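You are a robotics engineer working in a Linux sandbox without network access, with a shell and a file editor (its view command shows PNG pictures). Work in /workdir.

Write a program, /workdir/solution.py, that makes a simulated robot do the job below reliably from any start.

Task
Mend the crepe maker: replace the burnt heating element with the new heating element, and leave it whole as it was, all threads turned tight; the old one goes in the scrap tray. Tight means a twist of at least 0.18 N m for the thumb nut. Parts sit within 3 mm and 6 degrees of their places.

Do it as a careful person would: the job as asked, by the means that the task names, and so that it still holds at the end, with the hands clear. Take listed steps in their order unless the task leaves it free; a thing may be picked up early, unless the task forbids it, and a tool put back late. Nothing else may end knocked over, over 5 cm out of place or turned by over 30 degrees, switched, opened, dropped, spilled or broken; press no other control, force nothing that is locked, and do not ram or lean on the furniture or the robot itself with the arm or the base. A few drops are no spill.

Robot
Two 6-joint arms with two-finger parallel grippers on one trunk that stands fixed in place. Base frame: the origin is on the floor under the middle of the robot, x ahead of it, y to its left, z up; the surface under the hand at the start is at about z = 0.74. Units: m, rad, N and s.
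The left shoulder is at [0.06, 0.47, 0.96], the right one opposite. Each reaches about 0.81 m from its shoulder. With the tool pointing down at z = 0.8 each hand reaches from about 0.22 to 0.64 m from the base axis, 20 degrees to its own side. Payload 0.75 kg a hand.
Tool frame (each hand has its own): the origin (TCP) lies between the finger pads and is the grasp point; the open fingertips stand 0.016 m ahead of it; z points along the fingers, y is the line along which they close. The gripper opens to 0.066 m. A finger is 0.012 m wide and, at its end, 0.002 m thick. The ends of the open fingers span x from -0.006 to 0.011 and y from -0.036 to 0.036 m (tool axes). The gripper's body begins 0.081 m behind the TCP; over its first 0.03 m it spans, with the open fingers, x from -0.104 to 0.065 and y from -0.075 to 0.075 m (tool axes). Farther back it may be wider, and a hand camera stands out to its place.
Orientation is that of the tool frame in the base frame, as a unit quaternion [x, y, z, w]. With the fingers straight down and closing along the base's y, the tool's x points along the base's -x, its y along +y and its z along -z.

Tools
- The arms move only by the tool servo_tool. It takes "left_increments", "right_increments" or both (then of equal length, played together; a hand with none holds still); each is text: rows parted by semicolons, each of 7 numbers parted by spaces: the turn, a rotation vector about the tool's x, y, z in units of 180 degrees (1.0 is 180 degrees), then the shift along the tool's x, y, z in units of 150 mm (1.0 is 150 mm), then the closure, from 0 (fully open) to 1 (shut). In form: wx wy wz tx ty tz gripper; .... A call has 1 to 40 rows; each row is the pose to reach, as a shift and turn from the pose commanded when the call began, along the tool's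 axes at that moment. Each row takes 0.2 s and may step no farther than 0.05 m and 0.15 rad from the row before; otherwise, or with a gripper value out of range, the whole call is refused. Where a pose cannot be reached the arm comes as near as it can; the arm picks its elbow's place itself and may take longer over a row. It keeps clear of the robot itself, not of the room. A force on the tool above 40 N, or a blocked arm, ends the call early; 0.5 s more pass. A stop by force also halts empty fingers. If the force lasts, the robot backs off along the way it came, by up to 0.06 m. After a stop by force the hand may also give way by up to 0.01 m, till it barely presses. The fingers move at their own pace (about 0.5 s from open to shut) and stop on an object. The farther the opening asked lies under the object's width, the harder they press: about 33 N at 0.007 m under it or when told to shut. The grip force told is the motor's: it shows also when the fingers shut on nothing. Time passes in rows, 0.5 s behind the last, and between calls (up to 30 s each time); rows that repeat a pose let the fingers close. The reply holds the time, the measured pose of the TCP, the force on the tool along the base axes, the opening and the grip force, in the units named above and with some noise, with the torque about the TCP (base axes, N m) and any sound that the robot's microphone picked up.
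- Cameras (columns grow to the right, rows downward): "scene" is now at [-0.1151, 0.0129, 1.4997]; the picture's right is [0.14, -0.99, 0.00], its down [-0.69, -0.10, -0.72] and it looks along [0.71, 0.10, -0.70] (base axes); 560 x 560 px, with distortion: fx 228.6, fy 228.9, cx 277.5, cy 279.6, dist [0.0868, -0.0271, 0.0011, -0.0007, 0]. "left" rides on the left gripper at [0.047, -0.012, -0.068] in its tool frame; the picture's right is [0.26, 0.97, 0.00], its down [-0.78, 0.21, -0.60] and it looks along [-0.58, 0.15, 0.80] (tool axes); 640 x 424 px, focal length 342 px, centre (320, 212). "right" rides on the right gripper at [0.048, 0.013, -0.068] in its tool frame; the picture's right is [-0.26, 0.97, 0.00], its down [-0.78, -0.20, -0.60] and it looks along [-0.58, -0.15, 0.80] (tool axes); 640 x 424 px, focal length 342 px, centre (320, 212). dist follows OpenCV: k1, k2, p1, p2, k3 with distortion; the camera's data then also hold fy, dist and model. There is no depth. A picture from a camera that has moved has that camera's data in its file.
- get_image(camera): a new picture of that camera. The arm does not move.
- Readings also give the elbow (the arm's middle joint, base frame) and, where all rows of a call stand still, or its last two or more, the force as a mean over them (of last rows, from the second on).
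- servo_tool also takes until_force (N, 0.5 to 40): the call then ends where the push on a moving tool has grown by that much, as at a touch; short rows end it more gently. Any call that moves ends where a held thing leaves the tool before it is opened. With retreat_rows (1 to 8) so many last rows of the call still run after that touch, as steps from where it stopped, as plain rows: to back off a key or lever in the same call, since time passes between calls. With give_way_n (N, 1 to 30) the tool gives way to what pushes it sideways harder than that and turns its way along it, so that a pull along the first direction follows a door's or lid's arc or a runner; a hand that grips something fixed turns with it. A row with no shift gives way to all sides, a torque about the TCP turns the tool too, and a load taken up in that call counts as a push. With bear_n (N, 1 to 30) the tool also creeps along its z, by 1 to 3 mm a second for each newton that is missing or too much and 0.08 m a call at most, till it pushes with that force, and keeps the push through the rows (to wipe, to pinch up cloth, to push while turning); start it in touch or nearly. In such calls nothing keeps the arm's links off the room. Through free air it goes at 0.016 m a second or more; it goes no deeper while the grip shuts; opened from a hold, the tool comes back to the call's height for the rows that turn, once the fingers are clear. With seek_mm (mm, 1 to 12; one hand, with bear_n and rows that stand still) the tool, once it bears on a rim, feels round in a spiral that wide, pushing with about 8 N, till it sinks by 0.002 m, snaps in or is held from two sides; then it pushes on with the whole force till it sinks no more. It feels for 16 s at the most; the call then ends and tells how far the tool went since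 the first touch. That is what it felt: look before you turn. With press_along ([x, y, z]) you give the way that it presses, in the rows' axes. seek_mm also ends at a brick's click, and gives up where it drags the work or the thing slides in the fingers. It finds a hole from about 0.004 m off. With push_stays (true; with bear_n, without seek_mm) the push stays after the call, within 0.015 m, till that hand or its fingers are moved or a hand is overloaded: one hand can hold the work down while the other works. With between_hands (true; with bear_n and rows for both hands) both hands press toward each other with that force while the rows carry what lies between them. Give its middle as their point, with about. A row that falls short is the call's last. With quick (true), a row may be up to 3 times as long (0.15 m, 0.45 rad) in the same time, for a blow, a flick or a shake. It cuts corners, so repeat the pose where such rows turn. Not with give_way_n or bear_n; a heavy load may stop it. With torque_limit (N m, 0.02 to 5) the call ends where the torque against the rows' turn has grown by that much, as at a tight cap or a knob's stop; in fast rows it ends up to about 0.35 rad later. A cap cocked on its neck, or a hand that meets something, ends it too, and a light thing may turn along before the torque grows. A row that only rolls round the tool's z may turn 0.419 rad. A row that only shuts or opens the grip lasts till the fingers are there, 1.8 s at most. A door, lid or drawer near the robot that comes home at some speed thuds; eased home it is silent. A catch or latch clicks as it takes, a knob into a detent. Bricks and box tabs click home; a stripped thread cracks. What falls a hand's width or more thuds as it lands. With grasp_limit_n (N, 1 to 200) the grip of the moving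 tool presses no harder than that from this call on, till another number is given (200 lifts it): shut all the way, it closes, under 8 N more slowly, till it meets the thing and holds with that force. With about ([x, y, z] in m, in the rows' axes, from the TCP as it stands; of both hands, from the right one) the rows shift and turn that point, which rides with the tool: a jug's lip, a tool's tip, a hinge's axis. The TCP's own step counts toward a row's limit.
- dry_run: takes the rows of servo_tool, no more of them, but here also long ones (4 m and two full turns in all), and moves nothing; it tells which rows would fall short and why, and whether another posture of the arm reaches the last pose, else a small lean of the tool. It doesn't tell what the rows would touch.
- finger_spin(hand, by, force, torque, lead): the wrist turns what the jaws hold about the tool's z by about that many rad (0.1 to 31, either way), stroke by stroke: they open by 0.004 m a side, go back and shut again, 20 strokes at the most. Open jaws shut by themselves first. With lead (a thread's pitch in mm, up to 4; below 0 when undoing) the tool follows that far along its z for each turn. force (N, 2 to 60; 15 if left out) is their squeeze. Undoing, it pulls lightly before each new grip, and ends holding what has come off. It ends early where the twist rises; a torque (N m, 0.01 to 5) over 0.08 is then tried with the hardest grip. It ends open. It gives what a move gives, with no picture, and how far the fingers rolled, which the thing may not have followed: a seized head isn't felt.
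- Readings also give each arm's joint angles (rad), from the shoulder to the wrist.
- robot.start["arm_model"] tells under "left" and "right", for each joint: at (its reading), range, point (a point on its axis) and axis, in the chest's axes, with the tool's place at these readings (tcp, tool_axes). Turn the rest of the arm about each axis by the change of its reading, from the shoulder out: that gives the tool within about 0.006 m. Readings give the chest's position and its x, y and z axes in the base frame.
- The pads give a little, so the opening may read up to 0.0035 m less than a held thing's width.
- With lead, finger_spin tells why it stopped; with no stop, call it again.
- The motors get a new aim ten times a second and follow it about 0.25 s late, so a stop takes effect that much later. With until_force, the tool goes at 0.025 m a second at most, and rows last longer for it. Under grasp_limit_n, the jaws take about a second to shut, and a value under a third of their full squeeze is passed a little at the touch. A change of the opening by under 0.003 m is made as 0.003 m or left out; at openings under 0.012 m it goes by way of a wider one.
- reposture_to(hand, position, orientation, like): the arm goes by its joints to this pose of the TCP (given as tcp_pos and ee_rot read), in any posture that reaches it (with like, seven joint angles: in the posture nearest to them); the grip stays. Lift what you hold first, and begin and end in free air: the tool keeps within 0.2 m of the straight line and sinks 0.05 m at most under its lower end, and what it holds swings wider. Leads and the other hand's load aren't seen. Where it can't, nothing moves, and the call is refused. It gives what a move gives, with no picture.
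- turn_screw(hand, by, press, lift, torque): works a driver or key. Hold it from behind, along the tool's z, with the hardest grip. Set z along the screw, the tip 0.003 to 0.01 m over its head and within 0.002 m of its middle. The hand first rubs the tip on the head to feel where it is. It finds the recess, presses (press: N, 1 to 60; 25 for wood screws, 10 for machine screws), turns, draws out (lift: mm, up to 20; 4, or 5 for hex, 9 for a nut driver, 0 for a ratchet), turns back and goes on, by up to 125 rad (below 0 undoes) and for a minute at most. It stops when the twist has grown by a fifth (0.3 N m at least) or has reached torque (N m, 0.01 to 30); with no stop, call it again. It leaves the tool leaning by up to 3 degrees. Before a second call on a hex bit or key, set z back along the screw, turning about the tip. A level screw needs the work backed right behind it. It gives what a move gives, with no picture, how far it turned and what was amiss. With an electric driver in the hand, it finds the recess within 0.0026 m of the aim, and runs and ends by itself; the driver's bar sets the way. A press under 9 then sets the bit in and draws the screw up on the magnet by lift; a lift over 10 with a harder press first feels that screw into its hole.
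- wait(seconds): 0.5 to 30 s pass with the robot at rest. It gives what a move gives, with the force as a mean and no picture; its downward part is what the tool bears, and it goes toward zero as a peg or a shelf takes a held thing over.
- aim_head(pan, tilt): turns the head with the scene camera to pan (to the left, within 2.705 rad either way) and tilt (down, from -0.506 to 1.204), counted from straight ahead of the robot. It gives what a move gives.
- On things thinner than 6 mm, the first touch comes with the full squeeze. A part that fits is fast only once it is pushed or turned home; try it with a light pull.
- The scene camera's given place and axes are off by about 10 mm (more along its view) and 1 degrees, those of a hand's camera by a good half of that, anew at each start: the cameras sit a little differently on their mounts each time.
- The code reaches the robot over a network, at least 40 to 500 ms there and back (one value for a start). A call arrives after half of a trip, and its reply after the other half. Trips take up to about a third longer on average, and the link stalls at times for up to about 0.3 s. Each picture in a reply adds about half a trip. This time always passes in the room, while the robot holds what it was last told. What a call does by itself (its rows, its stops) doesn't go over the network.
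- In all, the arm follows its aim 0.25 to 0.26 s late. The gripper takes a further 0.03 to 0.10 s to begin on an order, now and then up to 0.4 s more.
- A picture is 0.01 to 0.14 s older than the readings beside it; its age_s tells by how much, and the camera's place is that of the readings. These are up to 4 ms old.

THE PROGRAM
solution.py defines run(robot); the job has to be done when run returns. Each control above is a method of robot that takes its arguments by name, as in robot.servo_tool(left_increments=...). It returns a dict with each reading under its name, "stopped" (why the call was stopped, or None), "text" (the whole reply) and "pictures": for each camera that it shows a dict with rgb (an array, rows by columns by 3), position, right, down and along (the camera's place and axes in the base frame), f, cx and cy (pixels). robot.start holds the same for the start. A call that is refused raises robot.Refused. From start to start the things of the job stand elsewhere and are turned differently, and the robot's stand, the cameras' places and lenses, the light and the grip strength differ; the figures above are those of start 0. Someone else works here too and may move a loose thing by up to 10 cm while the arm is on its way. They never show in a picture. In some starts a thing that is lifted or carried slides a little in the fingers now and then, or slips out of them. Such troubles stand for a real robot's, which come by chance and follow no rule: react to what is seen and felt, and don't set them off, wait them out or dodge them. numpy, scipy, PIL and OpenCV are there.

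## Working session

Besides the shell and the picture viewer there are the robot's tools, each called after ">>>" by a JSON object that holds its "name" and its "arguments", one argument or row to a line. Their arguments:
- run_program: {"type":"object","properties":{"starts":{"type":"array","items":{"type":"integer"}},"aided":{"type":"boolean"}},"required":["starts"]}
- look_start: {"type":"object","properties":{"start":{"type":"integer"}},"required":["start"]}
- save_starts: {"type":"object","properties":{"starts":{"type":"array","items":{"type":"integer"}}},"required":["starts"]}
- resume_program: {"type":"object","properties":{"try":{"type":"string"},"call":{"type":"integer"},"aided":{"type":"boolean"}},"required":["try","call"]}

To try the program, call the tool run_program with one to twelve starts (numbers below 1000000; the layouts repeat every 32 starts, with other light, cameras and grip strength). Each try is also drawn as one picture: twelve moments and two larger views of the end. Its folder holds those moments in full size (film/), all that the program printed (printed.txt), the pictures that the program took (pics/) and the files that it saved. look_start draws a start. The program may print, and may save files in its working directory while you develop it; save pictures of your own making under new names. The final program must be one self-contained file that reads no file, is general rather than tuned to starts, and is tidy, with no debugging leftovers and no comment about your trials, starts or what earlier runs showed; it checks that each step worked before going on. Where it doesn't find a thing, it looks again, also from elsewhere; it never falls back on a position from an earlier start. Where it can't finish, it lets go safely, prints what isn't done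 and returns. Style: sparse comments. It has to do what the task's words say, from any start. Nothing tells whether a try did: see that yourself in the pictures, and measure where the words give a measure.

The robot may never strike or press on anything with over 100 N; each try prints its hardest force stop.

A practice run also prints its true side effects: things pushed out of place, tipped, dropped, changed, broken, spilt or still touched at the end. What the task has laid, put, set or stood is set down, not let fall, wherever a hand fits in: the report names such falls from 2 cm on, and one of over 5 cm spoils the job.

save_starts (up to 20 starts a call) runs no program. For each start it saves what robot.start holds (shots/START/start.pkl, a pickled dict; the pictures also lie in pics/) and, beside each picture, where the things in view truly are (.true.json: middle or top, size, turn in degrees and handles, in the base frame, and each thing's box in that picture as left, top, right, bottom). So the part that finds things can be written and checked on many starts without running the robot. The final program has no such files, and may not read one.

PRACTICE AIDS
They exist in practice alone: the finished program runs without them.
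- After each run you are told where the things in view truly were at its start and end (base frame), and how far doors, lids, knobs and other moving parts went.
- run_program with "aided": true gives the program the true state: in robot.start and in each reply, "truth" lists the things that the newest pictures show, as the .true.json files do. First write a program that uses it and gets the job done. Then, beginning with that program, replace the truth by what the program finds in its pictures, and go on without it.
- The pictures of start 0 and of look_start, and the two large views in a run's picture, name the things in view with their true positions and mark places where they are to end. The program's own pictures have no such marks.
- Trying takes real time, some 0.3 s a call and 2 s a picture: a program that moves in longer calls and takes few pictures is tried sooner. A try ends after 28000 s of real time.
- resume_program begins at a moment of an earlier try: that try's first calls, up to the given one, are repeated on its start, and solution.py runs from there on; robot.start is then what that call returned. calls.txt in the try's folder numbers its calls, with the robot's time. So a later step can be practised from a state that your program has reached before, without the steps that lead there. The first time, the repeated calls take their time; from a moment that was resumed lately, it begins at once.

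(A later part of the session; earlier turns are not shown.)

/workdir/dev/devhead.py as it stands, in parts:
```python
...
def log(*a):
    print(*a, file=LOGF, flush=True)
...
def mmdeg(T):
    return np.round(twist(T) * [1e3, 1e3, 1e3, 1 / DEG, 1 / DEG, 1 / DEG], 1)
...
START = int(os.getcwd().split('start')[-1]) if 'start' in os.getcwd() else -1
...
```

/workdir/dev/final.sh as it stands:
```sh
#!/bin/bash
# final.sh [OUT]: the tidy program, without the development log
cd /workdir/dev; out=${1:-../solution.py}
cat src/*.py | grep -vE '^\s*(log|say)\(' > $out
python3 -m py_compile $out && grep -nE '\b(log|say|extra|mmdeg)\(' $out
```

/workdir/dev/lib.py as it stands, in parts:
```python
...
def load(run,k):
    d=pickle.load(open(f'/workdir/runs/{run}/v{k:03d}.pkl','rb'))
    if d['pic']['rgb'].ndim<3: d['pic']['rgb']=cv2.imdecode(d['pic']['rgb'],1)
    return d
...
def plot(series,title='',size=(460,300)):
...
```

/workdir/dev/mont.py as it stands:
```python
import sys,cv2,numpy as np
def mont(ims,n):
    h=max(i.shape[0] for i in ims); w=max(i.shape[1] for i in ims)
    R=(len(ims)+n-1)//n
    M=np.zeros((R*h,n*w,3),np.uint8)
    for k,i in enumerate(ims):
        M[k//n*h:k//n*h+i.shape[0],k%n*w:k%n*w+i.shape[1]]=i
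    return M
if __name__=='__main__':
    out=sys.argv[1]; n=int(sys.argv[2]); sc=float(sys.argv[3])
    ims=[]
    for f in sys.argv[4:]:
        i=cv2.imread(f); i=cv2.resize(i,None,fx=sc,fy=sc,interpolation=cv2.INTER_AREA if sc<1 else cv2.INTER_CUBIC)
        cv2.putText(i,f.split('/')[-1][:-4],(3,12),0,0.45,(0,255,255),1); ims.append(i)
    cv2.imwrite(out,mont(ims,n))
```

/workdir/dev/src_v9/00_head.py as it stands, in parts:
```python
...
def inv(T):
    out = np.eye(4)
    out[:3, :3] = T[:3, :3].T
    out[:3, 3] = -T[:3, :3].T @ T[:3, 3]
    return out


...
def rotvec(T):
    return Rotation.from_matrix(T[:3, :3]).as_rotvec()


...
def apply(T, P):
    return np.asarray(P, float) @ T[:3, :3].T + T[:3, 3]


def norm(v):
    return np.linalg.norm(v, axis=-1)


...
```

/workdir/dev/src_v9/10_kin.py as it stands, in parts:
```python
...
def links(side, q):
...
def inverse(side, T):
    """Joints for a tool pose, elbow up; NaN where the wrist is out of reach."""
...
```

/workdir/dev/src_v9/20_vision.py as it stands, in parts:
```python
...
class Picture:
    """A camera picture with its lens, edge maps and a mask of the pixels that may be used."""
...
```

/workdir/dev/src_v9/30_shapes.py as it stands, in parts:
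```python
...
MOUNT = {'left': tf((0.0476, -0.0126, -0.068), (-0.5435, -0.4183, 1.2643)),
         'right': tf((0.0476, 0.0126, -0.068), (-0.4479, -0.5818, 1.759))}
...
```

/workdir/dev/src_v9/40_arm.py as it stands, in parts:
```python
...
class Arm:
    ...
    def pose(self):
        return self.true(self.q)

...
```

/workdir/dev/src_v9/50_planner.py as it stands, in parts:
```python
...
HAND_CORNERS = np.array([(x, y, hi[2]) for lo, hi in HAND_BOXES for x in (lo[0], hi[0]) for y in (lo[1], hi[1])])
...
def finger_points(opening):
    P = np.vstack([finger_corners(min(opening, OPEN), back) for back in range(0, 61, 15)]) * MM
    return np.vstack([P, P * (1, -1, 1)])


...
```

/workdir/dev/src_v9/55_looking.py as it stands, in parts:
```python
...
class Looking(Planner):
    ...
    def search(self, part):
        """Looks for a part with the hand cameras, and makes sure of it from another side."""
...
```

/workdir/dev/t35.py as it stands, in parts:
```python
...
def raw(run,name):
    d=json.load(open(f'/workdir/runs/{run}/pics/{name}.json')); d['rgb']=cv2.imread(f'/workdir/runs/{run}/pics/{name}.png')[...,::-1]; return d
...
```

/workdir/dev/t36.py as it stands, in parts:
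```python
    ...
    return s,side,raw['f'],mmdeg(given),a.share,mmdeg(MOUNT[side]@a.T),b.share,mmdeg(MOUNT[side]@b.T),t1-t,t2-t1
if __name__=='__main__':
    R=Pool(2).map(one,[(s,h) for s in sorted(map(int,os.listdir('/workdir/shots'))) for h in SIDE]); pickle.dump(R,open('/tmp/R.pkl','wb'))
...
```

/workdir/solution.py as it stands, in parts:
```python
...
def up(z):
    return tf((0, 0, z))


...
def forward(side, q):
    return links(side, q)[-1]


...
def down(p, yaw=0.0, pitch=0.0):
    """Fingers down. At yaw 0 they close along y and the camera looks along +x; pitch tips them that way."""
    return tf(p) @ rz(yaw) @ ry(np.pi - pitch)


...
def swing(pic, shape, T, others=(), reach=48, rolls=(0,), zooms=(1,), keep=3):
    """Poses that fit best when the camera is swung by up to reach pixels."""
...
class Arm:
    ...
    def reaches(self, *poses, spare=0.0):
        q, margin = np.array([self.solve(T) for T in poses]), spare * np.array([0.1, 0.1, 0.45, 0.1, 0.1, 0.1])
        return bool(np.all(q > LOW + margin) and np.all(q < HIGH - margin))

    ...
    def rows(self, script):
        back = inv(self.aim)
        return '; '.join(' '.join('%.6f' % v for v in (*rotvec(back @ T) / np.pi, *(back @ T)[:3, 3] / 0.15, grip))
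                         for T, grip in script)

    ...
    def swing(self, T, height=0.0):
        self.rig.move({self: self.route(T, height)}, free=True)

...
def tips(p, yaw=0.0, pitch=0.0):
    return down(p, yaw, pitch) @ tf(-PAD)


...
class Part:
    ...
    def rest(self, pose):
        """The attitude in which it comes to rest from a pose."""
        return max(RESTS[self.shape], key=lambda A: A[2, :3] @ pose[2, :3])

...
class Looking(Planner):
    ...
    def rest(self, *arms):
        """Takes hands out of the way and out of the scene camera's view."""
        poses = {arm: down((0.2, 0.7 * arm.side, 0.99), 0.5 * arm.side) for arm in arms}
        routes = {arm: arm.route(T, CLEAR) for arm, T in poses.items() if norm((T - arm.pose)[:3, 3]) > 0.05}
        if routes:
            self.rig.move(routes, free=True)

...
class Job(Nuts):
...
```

View /tmp/a.png

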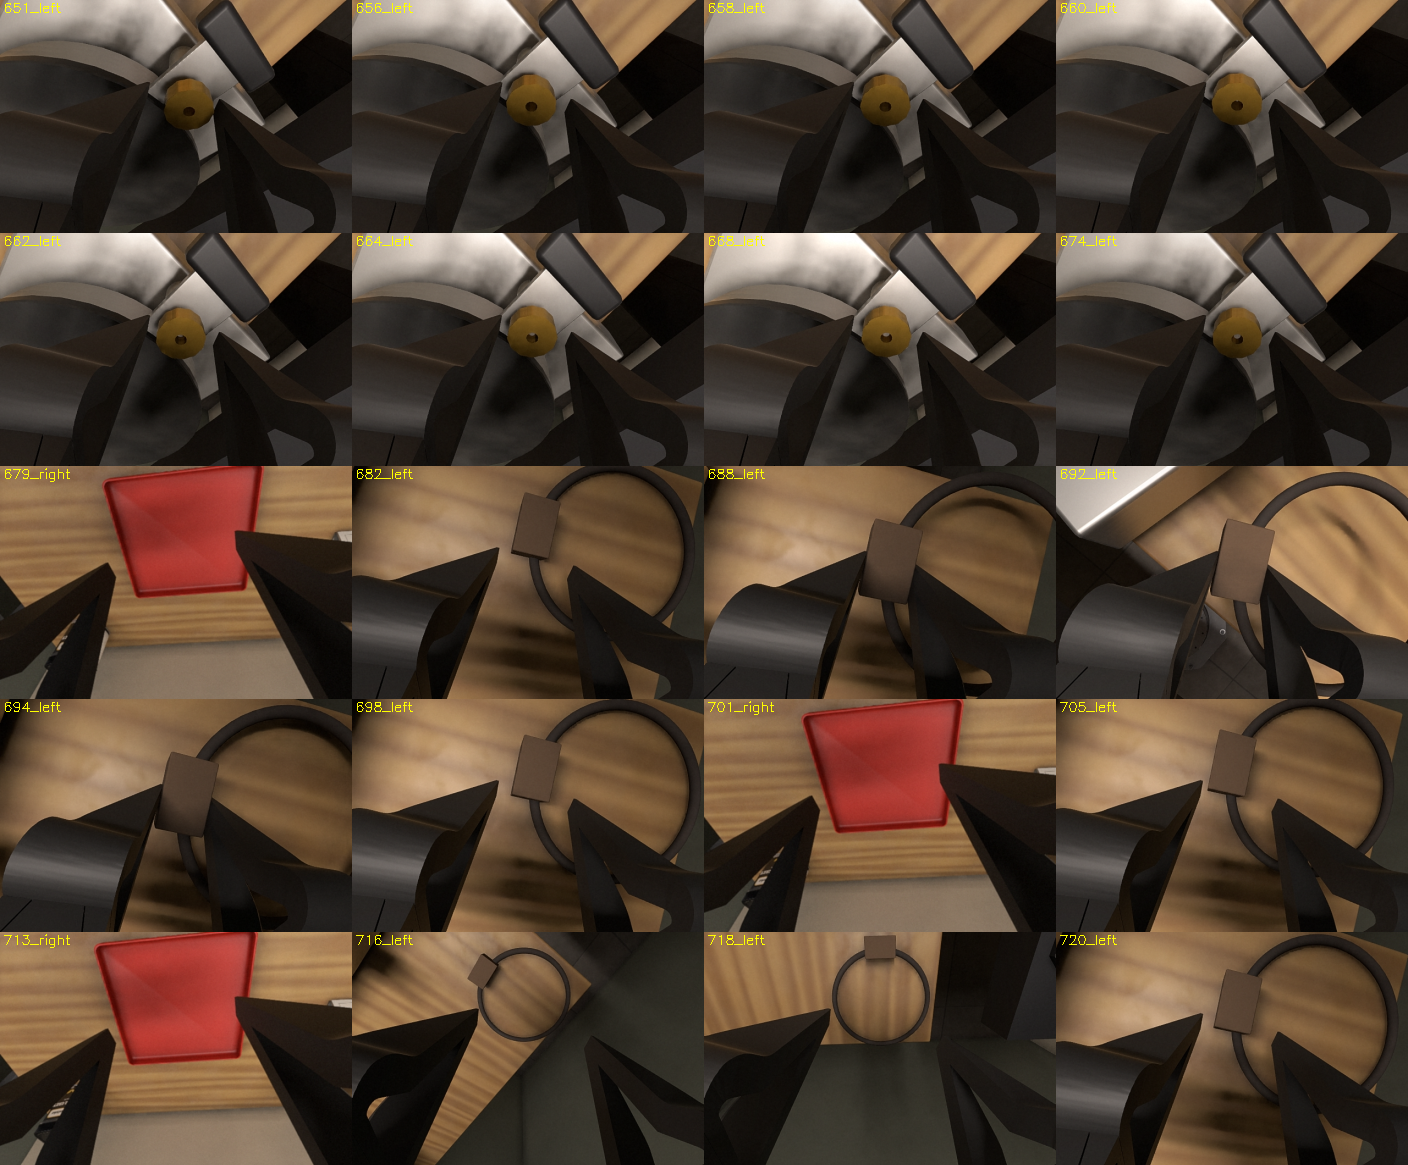

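```bash
cd /workdir/dev; cat > t37.py <<'EOF'
from t35 import *
run='023_start237'
for n in ('688_left','692_left','694_left','725_left','729_left','747_left','751_left','769_left','773_left','791_left','795_left'):
    pic=Picture(raw(run,n)); T=pic.pose@inv(MOUNT['left']); q=inverse(1,T); A=links(1,q)
    print(n,np.round(T[:3,3],3),'z',np.round(T[:3,2],2),'x',np.round(T[:3,0],2),q,'wrist',np.round(A[3][:3,3],3),'elbow',np.round(A[2][:3,3],3))
EOF
python3 t37.py; grep -ahoE 'out of reach.{0,200}' ../runs/0[0-2]*/log.txt | sed 's/[0-9.]\+/N/g' | cut -c1-200 | sort | uniq -c | sort -rn | head; grep -aE 'servo.*out of reach' ../runs/0[0-2]*/log.txt | cut -c1-420 | head -20
```

```text
688_left [0.336 0.502 0.792] z [-0.57 -0.01 -0.82] x [-0.82  0.02  0.57] [-0.086   0.5268  1.9337 -0.0425  1.2859 -0.0812] wrist [0.45  0.504 0.956] elbow [0.262 0.487 1.189]
692_left [0.271 0.002 0.825] z [ 0.47  0.32 -0.82] x [0.73 0.38 0.56] [ 1.3535  0.8787  1.0908 -0.5577  1.4488 -1.1379] wrist [ 0.178 -0.063  0.989] elbow [0.118 0.207 1.106]
694_left [0.344 0.494 0.778] z [-0.55 -0.06 -0.83] x [-0.83  0.04  0.55] [-0.0906  0.5675  1.9122  0.0099  1.2497 -0.1143] wrist [0.454 0.506 0.944] elbow [0.271 0.489 1.181]
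725_left [0.336 0.502 0.789] z [-0.57 -0.02 -0.82] x [-0.82  0.    0.57] [-0.0927  0.5368  1.9301 -0.0315  1.2837 -0.0715] wrist [0.45  0.506 0.953] elbow [0.264 0.489 1.187]
729_left [ 0.273 -0.001  0.826] z [ 0.47  0.32 -0.82] x [0.73 0.39 0.57] [ 1.3507  0.885   1.0722 -0.561   1.4546 -1.1364] wrist [ 0.18  -0.065  0.991] elbow [0.119 0.207 1.104]
747_left [0.343 0.5   0.788] z [-0.58 -0.01 -0.82] x [-0.82  0.02  0.58] [-0.0812  0.5579  1.8965 -0.0361  1.3038 -0.0778] wrist [0.458 0.502 0.951] elbow [0.269 0.487 1.183]
751_left [ 0.272 -0.001  0.827] z [ 0.47  0.32 -0.82] x [0.73 0.38 0.57] [ 1.3533  0.8851  1.0692 -0.5585  1.461  -1.1412] wrist [ 0.178 -0.065  0.992] elbow [0.118 0.206 1.104]
769_left [0.341 0.498 0.788] z [-0.57 -0.01 -0.82] x [-0.82  0.02  0.56] [-0.0758  0.5456  1.9153 -0.0365  1.2807 -0.0753] wrist [0.454 0.5   0.952] elbow [0.266 0.486 1.186]
773_left [0.272 0.    0.826] z [ 0.46  0.32 -0.83] x [0.74 0.38 0.56] [ 1.3515  0.8822  1.0785 -0.5549  1.4527 -1.1498] wrist [ 0.179 -0.064  0.991] elbow [0.119 0.207 1.105]
791_left [0.337 0.498 0.791] z [-0.57 -0.03 -0.82] x [-0.82  0.01  0.57] [-0.0855  0.5296  1.9305 -0.0235  1.2854 -0.0733] wrist [0.451 0.503 0.956] elbow [0.262 0.487 1.189]
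795_left [0.277 0.002 0.826] z [ 0.47  0.33 -0.82] x [0.73 0.38 0.57] [ 1.3451  0.8902  1.067  -0.5671  1.4676 -1.1513] wrist [ 0.183 -0.065  0.989] elbow [0.121 0.206 1.103]
     16 out of reach (call N)
      2 out of reach, approached as far as the arm can: row N (row N: the arm would meet the robot's body; short by N m and N rad) | stops so far: N, the hardest at N N rtN
      2 out of reach) (call N)
      1 out of reach, approached as far as the arm can: row N (row N: the arm would meet the robot's body; short by N m and N rad) rtN
../runs/018_start118/log.txt:#81 198.5 servo_ left=31 L[268.3 -68.6 808.1] F[0.4, 0.7, 0.8] T[0.14, 0.07, 0.08] op 39.6/33  left hand out of reach, approached as far as the arm can: row 29 (row 29: the arm would meet the robot's body; short by 0.011 m and 0.0 rad) rt617
../runs/019_start163/log.txt:#108 247.4 servo_ left=4 L[274.8 -77.  777.2] F[1.8, -11.5, -5.0] T[-0.01, -0.05, -0.17] op 57.6/0  left hand out of reach, approached as far as the arm can: row 2 (row 2: the arm would meet the robot's body; short by 0.003 m and 0.0 rad) | stops so far: 1, the hardest at 42 N rt873
../runs/019_start163/log.txt:#110 249.6 servo_ left=11 L[274.6 -76.6 777.7] F[2.3, -10.7, -4.8] T[0.0, -0.07, -0.15] op 57.6/0  left hand out of reach, approached as far as the arm can: row 1 (row 1: the arm would meet the robot's body; short by 0.019 m and 0.0 rad) | stops so far: 1, the hardest at 42 N rt879
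```

View /workdir/runs/023_start237/film.png

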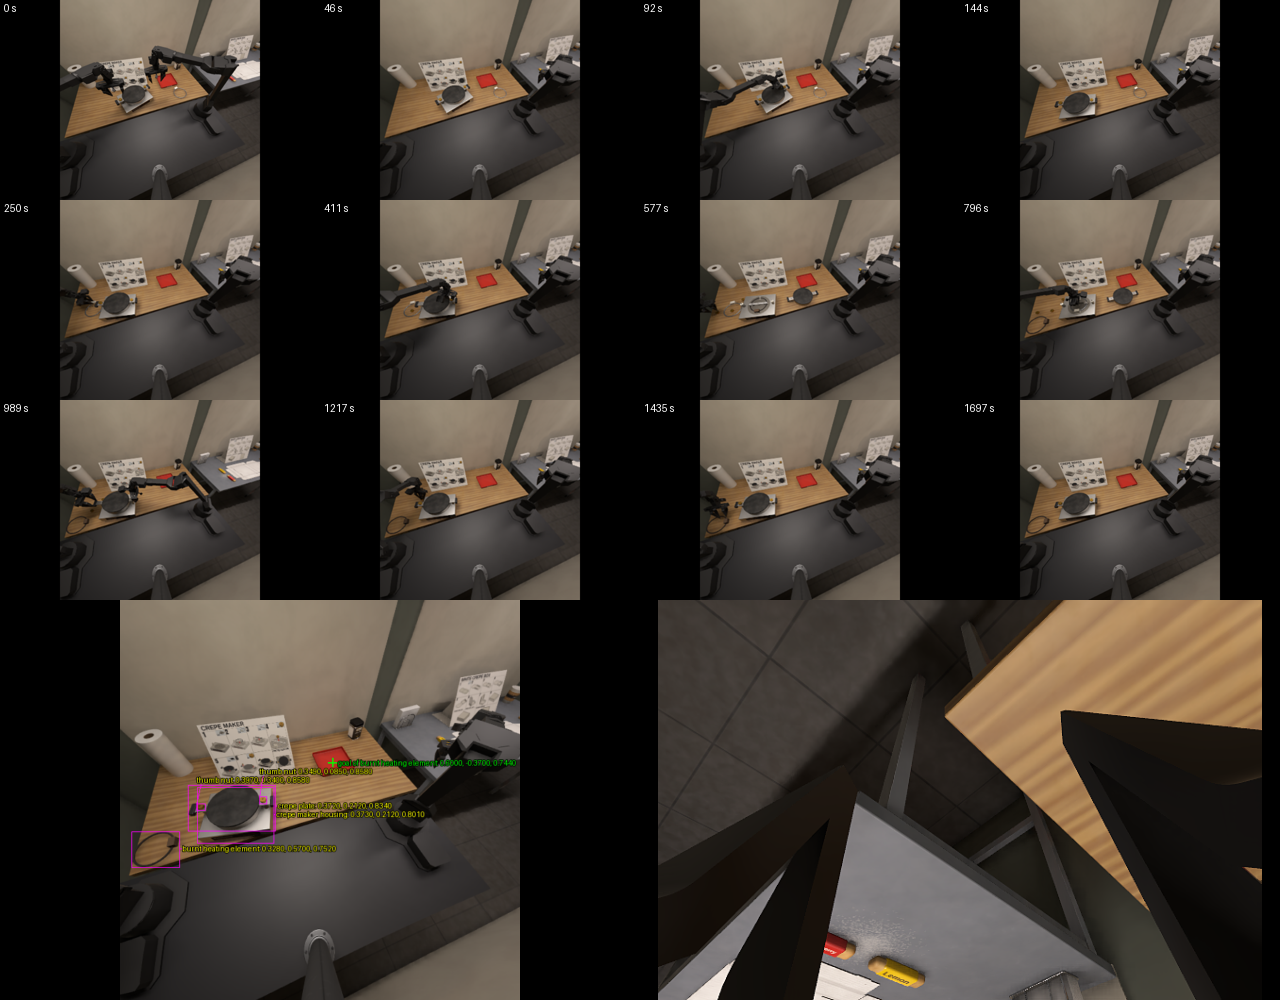

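```bash
cd /workdir/dev; cp ../solution.py /tmp/keep_solution.py; cat > xbody.py <<'EOF'


def run(robot):
    job = Job(robot); rig = job.rig; rng = np.random.default_rng(START)
    arm = rig.left if START % 2 == 0 else rig.right; s = arm.side
    job.rest(*job.arms)
    arm.swing(down((0.36, 0.3 * s, 1.0)))
    out, t0 = [], time.time()
    while time.time() - t0 < 420:
        T = tips((rng.uniform(0.16, 0.36), s * rng.uniform(-0.2, 0.75), 0.745), rng.uniform(-np.pi, np.pi), rng.uniform(-0.6, 0.9))
        way = [up(z) @ T for z in np.arange(0.24, -0.001, -0.01)]
        if not arm.reaches(*way, spare=0.1): continue
        a, b = arm.q, inverse(s, way[0])
        path = [forward(s, a + (b - a) * k / 12) for k in range(1, 12)] + way
        arm.grip = 0.3
        try:
            r = robot.dry_run(**{arm.name + '_increments': arm.rows([(P, 0.3) for P in path])})
        except robot.Refused as e:
            log('refused', e); continue
        out.append((s, path, r['text']))
        if len(out) < 8: log(mmdeg(T), r['text'])
    pickle.dump(out, open('body.pkl', 'wb')); print(len(out))
EOF
cat src/[0-8]*.py devhead.py xbody.py > ../solution.py
```

```text
(no output)
```

>>> {"name": "run_program", "arguments": {
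  "starts": [0,1,2,3]
}}

```text
start 0: the program ran to its end; ended at 83 s after 948 calls; force stops 0; side effects: none; picture: runs/027_start0/film.png
truly, at the start (base frame, m): crepe maker housing middle [0.451, 0.2, 0.801], turned -79.0 degrees; heating element middle [0.361, -0.095, 0.752], turned -8.0 degrees; crepe plate middle [0.451, 0.2, 0.834], turned -79.0 degrees; thumb nut middle [0.427, 0.328, 0.858], turned -79.0 degrees; thumb nut middle [0.475, 0.072, 0.858], turned -79.0 degrees; maker scrap top [0.6, -0.17, 0.744], turned -90.0 degrees; leaflet middle [0.74, 0.298, 0.873], turned -88.0 degrees; scrap tray middle [0.6, -0.17, 0.751], turned -90.0 degrees
truly, at the end (base frame, m): crepe maker housing middle [0.451, 0.2, 0.801], turned -79.0 degrees; heating element middle [0.361, -0.095, 0.752], turned -8.0 degrees; crepe plate middle [0.451, 0.2, 0.834], turned -79.0 degrees; thumb nut middle [0.427, 0.328, 0.858], turned -79.0 degrees; thumb nut middle [0.475, 0.072, 0.858], turned -79.0 degrees; maker scrap top [0.6, -0.17, 0.744], turned -90.0 degrees; strawberry crepe roll middle [0.365, -0.965, 0.75], turned 0.0 degrees; leaflet middle [0.74, 0.298, 0.873], turned -88.0 degrees
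946

start 1: the program ran to its end; ended at 153 s after 490 calls; force stops 0; side effects: none; picture: runs/027_start1/film.png
truly, at the start (base frame, m): crepe maker housing middle [0.485, 0.096, 0.801], turned -74.0 degrees; heating element middle [0.423, -0.226, 0.752], turned -4.0 degrees; crepe plate middle [0.485, 0.096, 0.834], turned -74.0 degrees; thumb nut middle [0.449, 0.221, 0.858], turned -74.0 degrees; thumb nut middle [0.521, -0.029, 0.858], turned -74.0 degrees; maker scrap top [0.65, -0.32, 0.744], turned -90.0 degrees
truly, at the end (base frame, m): crepe maker housing middle [0.485, 0.096, 0.801], turned -74.0 degrees; heating element middle [0.423, -0.226, 0.752], turned -4.0 degrees; crepe plate middle [0.485, 0.096, 0.834], turned -74.0 degrees; thumb nut middle [0.449, 0.221, 0.858], turned -74.0 degrees; thumb nut middle [0.521, -0.029, 0.858], turned -74.0 degrees; maker scrap top [0.65, -0.32, 0.744], turned -90.0 degrees; scrap tray middle [0.65, -0.32, 0.751], turned -90.0 degrees
488

start 2: the program ran to its end; ended at 110 s after 772 calls; force stops 0; side effects: none; picture: runs/027_start2/film.png
truly, at the start (base frame, m): crepe maker housing middle [0.465, 0.277, 0.801], turned -125.0 degrees; heating element middle [0.345, -0.206, 0.752], turned 129.0 degrees; crepe plate middle [0.465, 0.277, 0.834], turned -125.0 degrees; thumb nut middle [0.54, 0.383, 0.858], turned -125.0 degrees; thumb nut middle [0.391, 0.17, 0.858], turned -125.0 degrees; maker scrap top [0.6, -0.17, 0.744], turned -90.0 degrees; scrap tray middle [0.6, -0.17, 0.751], turned -90.0 degrees
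truly, at the end (base frame, m): crepe maker housing middle [0.465, 0.277, 0.801], turned -125.0 degrees; heating element middle [0.345, -0.206, 0.752], turned 129.0 degrees; crepe plate middle [0.465, 0.277, 0.834], turned -125.0 degrees; thumb nut middle [0.54, 0.383, 0.858], turned -125.0 degrees; thumb nut middle [0.391, 0.17, 0.858], turned -125.0 degrees; maker scrap top [0.6, -0.17, 0.744], turned -90.0 degrees; strawberry crepe roll middle [0.365, -0.965, 0.75], turned 0.0 degrees
770

start 3: the program ran to its end; ended at 147 s after 505 calls; force stops 0; side effects: none; picture: runs/027_start3/film.png
truly, at the start (base frame, m): crepe maker housing middle [0.476, 0.076, 0.801], turned -87.0 degrees; heating element middle [0.35, -0.211, 0.752], turned -178.0 degrees; crepe plate middle [0.476, 0.076, 0.834], turned -87.0 degrees; thumb nut middle [0.468, 0.206, 0.858], turned -87.0 degrees; thumb nut middle [0.483, -0.054, 0.858], turned -87.0 degrees; maker scrap top [0.6, -0.27, 0.744], turned -90.0 degrees
truly, at the end (base frame, m): crepe maker housing middle [0.476, 0.076, 0.801], turned -87.0 degrees; heating element middle [0.35, -0.211, 0.752], turned -178.0 degrees; crepe plate middle [0.476, 0.076, 0.834], turned -87.0 degrees; thumb nut middle [0.468, 0.206, 0.858], turned -87.0 degrees; thumb nut middle [0.483, -0.054, 0.858], turned -87.0 degrees; maker scrap top [0.6, -0.27, 0.744], turned -90.0 degrees; scrap tray middle [0.6, -0.27, 0.751], turned -90.0 degrees
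503
```

```bash
cd /workdir/dev; ./final.sh >/dev/null; cut -c1-400 ../runs/027_start0/log.txt | head -30; cat > t38.py <<'EOF'
from lib import *
import re
from collections import Counter
D=[x for s in range(4) for x in pickle.load(open(f'/workdir/runs/027_start{s}/body.pkl','rb'))]
if __name__=='__main__':
    for k,v in Counter(re.sub(r'[-0-9.]+','N',t)[:260] for _,_,t in D).most_common(12): print(v,k)
EOF
python3 t38.py
```

```text
#1 7.7 servo_ left=35 right=35 L[199.7 695.3 983.8] F[3.0, 2.1, -0.2] T[0.07, -0.05, 0.1] op 66.0/0 R[ 201.3 -698.7  979.4] F[2.6, -4.2, 1.6] T[0.07, 0.08, -0.08] op 66.0/0   rt12
#2 12.3 servo_ left=20 L[362.1 306.  995.4] F[-4.3, 3.6, -2.9] T[-0.09, -0.04, -0.06] op 66.0/0   rt22
[ 276.9   53.5  757.  -167.3  -21.7  -49.5] left hand would fall short: row 32, 33, 34, 35, 36 (row 32: the arm would meet the robot's body; short by 0.011 m and 0.0 rad; no clear posture reaches the last pose from here; it does with the tool turned by [-0.122, 0.506, -0.017] rad about the base axes)
[264.2 698.5 756.8 131.  -85.5  40.2] every row is in reach
[333.3 312.4 761.1 105.  144.2  -1.8] every row is in reach
[ 293.6  164.3  757.3 -162.8    1.4   75.8] left hand would fall short: row 12, 13, 14, 15, 16, 17, 18, 19, 20, 21, 22, 23, 24, 25, 26, 27, 28, 29, 30, 31, 32, 33, 34, 35, 36 (row 12: joint 5, 6 at its end (1 is at the shoulder); short by 0.002 m and 0.855 rad; another posture of the arm reaches the last pose)
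[ 298.2  420.6  761.   100.  -148.7    0.8] every row is in reach
[ 191.7  486.2  760.5   13.7 -171.8    0.9] left hand would fall short: row 31, 32, 33, 34, 35, 36 (row 31: the arm would meet the robot's body; short by 0.013 m and 0.0 rad; no clear posture reaches the last pose from here; it does with the tool turned by [-0.035, 0.262, 0.0] rad about the base axes)
[253.9 646.5 760.8 175.3 -36.9   5.6] every row is in reach
1709 every row is in reach
147 left hand would fall short: row N, N, N, N, N, N, N, N, N (row N: the arm would meet the robot's body; short by N m and N rad; no clear posture reaches the last pose from here)
79 right hand would fall short: row N, N, N, N, N, N, N, N, N (row N: the arm would meet the robot's body; short by N m and N rad; no clear posture reaches the last pose from here)
46 left hand would fall short: row N, N, N, N, N, N, N, N, N, N, N, N, N, N, N, N, N, N, N, N, N, N, N, N, N (row N: joint N at its end (N is at the shoulder); short by N m and N rad; another posture of the arm reaches the last pose)
39 left hand would fall short: row N, N, N, N, N, N, N, N, N, N, N, N, N, N, N, N, N, N, N, N, N, N, N, N, N, N (row N: joint N at its end (N is at the shoulder); short by N m and N rad; another posture of the arm reaches the last pose)
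30 left hand would fall short: row N, N, N, N, N, N, N, N, N, N (row N: the arm would meet the robot's body; short by N m and N rad; no clear posture reaches the last pose from here)
30 right hand would fall short: row N, N, N, N, N, N, N, N, N, N, N, N, N, N, N, N, N, N, N, N, N, N, N, N, N (row N: joint N at its end (N is at the shoulder); short by N m and N rad; another posture of the arm reaches the last pose)
24 left hand would fall short: row N, N, N, N, N (row N: the arm would meet the robot's body; short by N m and N rad; no clear posture reaches the last pose from here; it does with the tool turned by [N, N, N] rad about the base axes)
24 left hand would fall short: row N, N, N, N, N, N (row N: the arm would meet the robot's body; short by N m and N rad; no clear posture reaches the last pose from here; it does with the tool turned by [N, N, N] rad about the base axes)
24 left hand would fall short: row N (row N: the arm would meet the robot's body; short by N m and N rad; no clear posture reaches the last pose from here; it does with the tool turned by [N, N, N] rad about the base axes)
24 left hand would fall short: row N, N, N, N, N, N, N (row N: the arm would meet the robot's body; short by N m and N rad; no clear posture reaches the last pose from here; it does with the tool turned by [N, N, N] rad about the base axes)
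22 left hand would fall short: row N, N (row N: the arm would meet the robot's body; short by N m and N rad; no clear posture reaches the last pose from here; it does with the tool turned by [N, N, N] rad about the base axes)
```

```bash
cd /workdir/dev; cat > t39.py <<'EOF'
from t38 import *
free,hit,edge=[],[],[]
for s,path,t in D:
    if t.startswith('every'): free+=[(s,T) for T in path[11::3]]; continue
    m=re.search(r'short: row ([\d, ]+) \(row (\d+): ([^;]*); short by ([\d.]+) m',t)
    r=int(m[2])
    if 'body' in m[3] and r>12:
        free+=[(s,T) for T in path[11:r-1][::-1][::3]]; hit.append((s,path[r-1])); edge.append((s,path[r-2],path[r-1],float(m[4])))
if __name__=='__main__':
    print(len(free),len(hit))
    print(Counter(re.search(r'\(row (\d+): ([^;]*)',t).groups()[1]+('<=12' if int(re.search(r'\(row (\d+):',t)[1])<=12 else '') for _,_,t in D if not t.startswith('every')))
    P=lambda L,p:np.array([apply(T,p)*(1,s,1) for s,T in L])
    ims=[]
    for name,p in (('tip',(0,0,.016)),('body',(0,0,-.09)),('wrist',(0,0,-.2))):
        f,h=P(free,p),P(hit,p)
        ims+=[plot([(f[::3,0],f[::3,2]),(h[:,0],h[:,2])],name+' xz'),plot([(f[::3,1],f[::3,0]),(h[:,1],h[:,0])],name+' yx'),plot([(f[:1,1],f[:1,2]),(h[:,1],h[:,2])],name+' yz')]
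    cv2.imwrite('/tmp/a.png',mont(ims,3))
EOF
python3 t39.py
```

```text
20007 748
Counter({"the arm would meet the robot's body": 748, 'joint 6 at its end (1 is at the shoulder)<=12': 235, 'the arm is stretched<=12': 9, 'joint 5 at its end (1 is at the shoulder)<=12': 4, 'joint 5, 6 at its end (1 is at the shoulder)<=12': 2})
```

View /tmp/a.png

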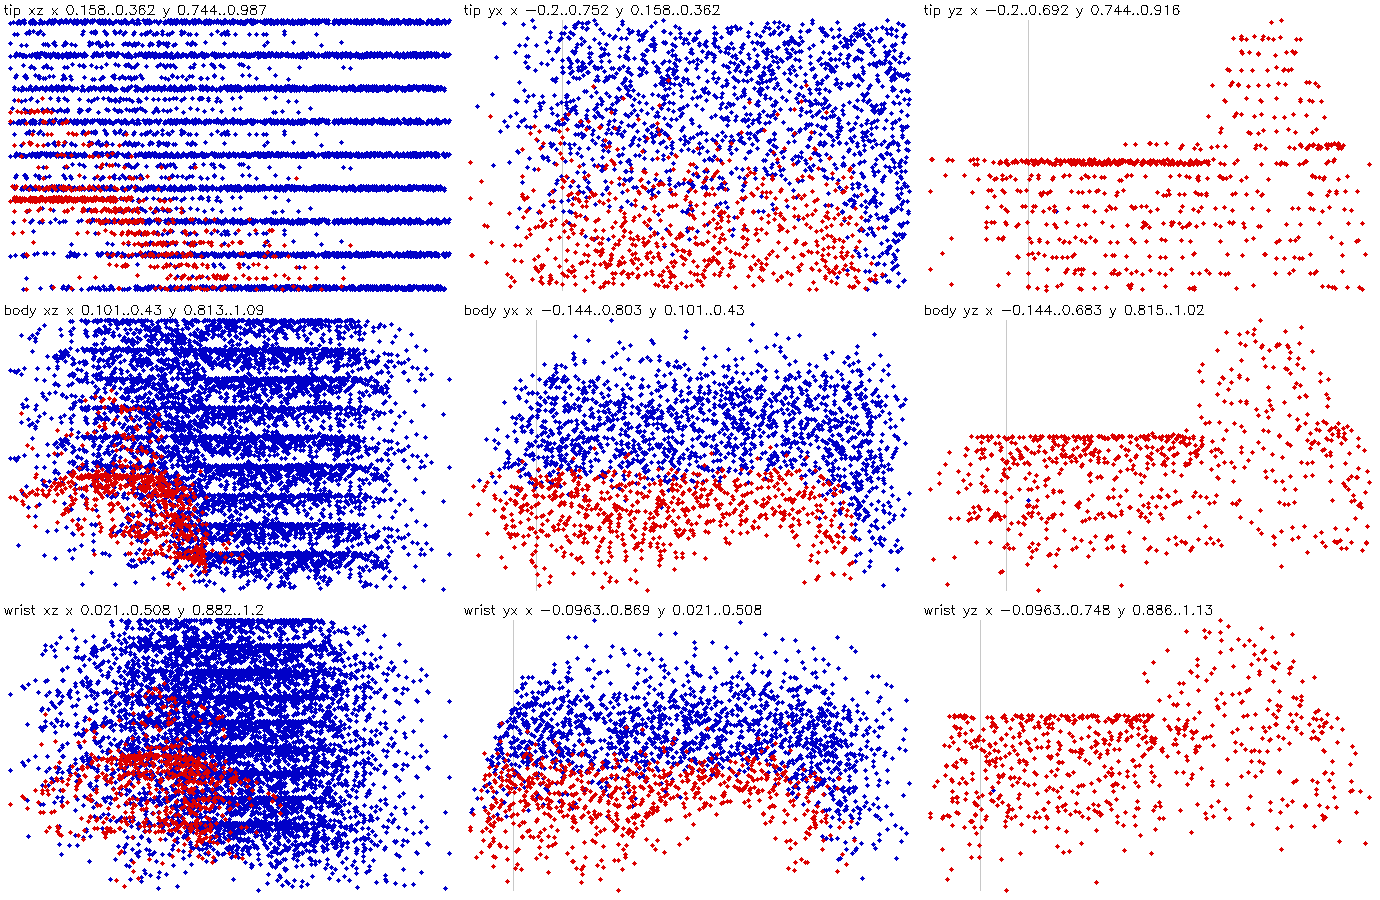

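```bash
cd /workdir/dev; cat > t40.py <<'EOF'
from t39 import *
import itertools
from scipy.optimize import minimize
bad=[]
for s,path,t in D:
    m=re.search(r'\(row (\d+): joint 6',t)
    if m: r=int(m[1]); bad.append((inverse(s,path[r-1])[5],np.degrees(norm(rotvec(inv(path[0])@path[r-1])))))
print(np.percentile(np.abs(bad),[0,10,50,90,100],axis=0))
M=np.diag([1,-1,1,1.])
mir=lambda L:np.array([T if s>0 else M@T@M for s,T in L])
Fr,Hi=mir(free),mir(hit)
def pts(Ts,P): return Ts[:,None,:3,3]+P@Ts[:,:3,:3].transpose(0,2,1)
def boxd(W,xf,zt,yw=.6):
    d=np.stack([W[...,0]-xf,W[...,2]-zt,W[...,1]-yw],-1)
    return (norm(np.maximum(d,0))+np.minimum(d.max(-1),0)).min(1)
mid=lambda Ts:Ts[Ts[:,1,3]<.3]
F,H=mid(Fr),mid(Hi); F=F[(F[:,0,3]<.33)&(F[:,2,3]<.88)]
print(len(F),len(H))
def cloud(p):
    out=[finger_points(.046)]
    for (x0,x1,y,z) in p.reshape(-1,4): out.append(np.array([(x,g*y,z) for x in np.linspace(x0,x1,5) for g in(-1,0,1)]))
    return np.vstack(out)
def report(P,xf,zt):
    a,b=boxd(pts(F,P),xf,zt),boxd(pts(H,P),xf,zt)
    print('free pct',np.round(np.percentile(a,[0,.1,1,3])*1e3,1),'hit pct',np.round(np.percentile(b,[0,10,50,90,99,100])*1e3,1))
    return a,b
if __name__=='__main__':
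    P=np.vstack([finger_points(.046),HAND_CORNERS])
    for xf,zt in itertools.product((.19,.2,.21),(.82,.83)): print(xf,zt,end=' '); report(P,xf,zt)
    def cost(x):
        P=cloud(x[2:]); a,b=boxd(pts(F,P),*x[:2]),boxd(pts(H,P),*x[:2])
        return (np.maximum(0,.002-a).sum()+3*np.maximum(0,b+.002).sum())*1e3
    x=np.array([.2,.83,-.035,.075,.05,-.05,-.1,.065,.06,-.085])
    r=minimize(cost,x,method='Powell',options=dict(maxiter=6,xtol=1e-3)); print(r.x,r.fun); report(cloud(r.x[2:]),*r.x[:2])
EOF
python3 t40.py
```

```text
[[  1.5602 160.2074]
 [  1.8992 165.1137]
 [  2.312  171.2497]
 [  2.6955 177.9795]
 [  2.916  179.8541]]
3219 423
0.19 0.82 free pct [-40.4 -37.9 -25.4 -18.2] hit pct [-44.6 -24.4  -1.9   4.4   5.   11.4]
0.19 0.83 free pct [-44.9 -41.4 -32.7 -22.5] hit pct [-48.1 -31.7  -7.6  -5.3  -2.6   1.4]
0.2 0.82 free pct [-47.3 -44.7 -30.  -21.7] hit pct [-50.4 -28.4  -5.4   4.4   5.   11.4]
0.2 0.83 free pct [-50.4 -47.9 -35.4 -28.2] hit pct [-54.6 -34.4 -11.9  -5.6  -5.    1.4]
0.21 0.82 free pct [-53.7 -50.5 -35.3 -25.3] hit pct [-57.3 -29.9  -6.    4.4   5.   11.4]
0.21 0.83 free pct [-57.3 -54.7 -40.  -31.7] hit pct [-60.4 -38.4 -15.4  -5.6  -5.    1.4]
[ 0.1829  0.83    0.0179 -0.0256  0.0681 -0.0796 -0.083   0.0559  0.0297 -0.0791] 1257.3079688219564
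free pct [-18.2  -8.5  -4.1  -1.4] hit pct [-23.2  -8.2  -5.5  -1.    5.7  17.8]
```

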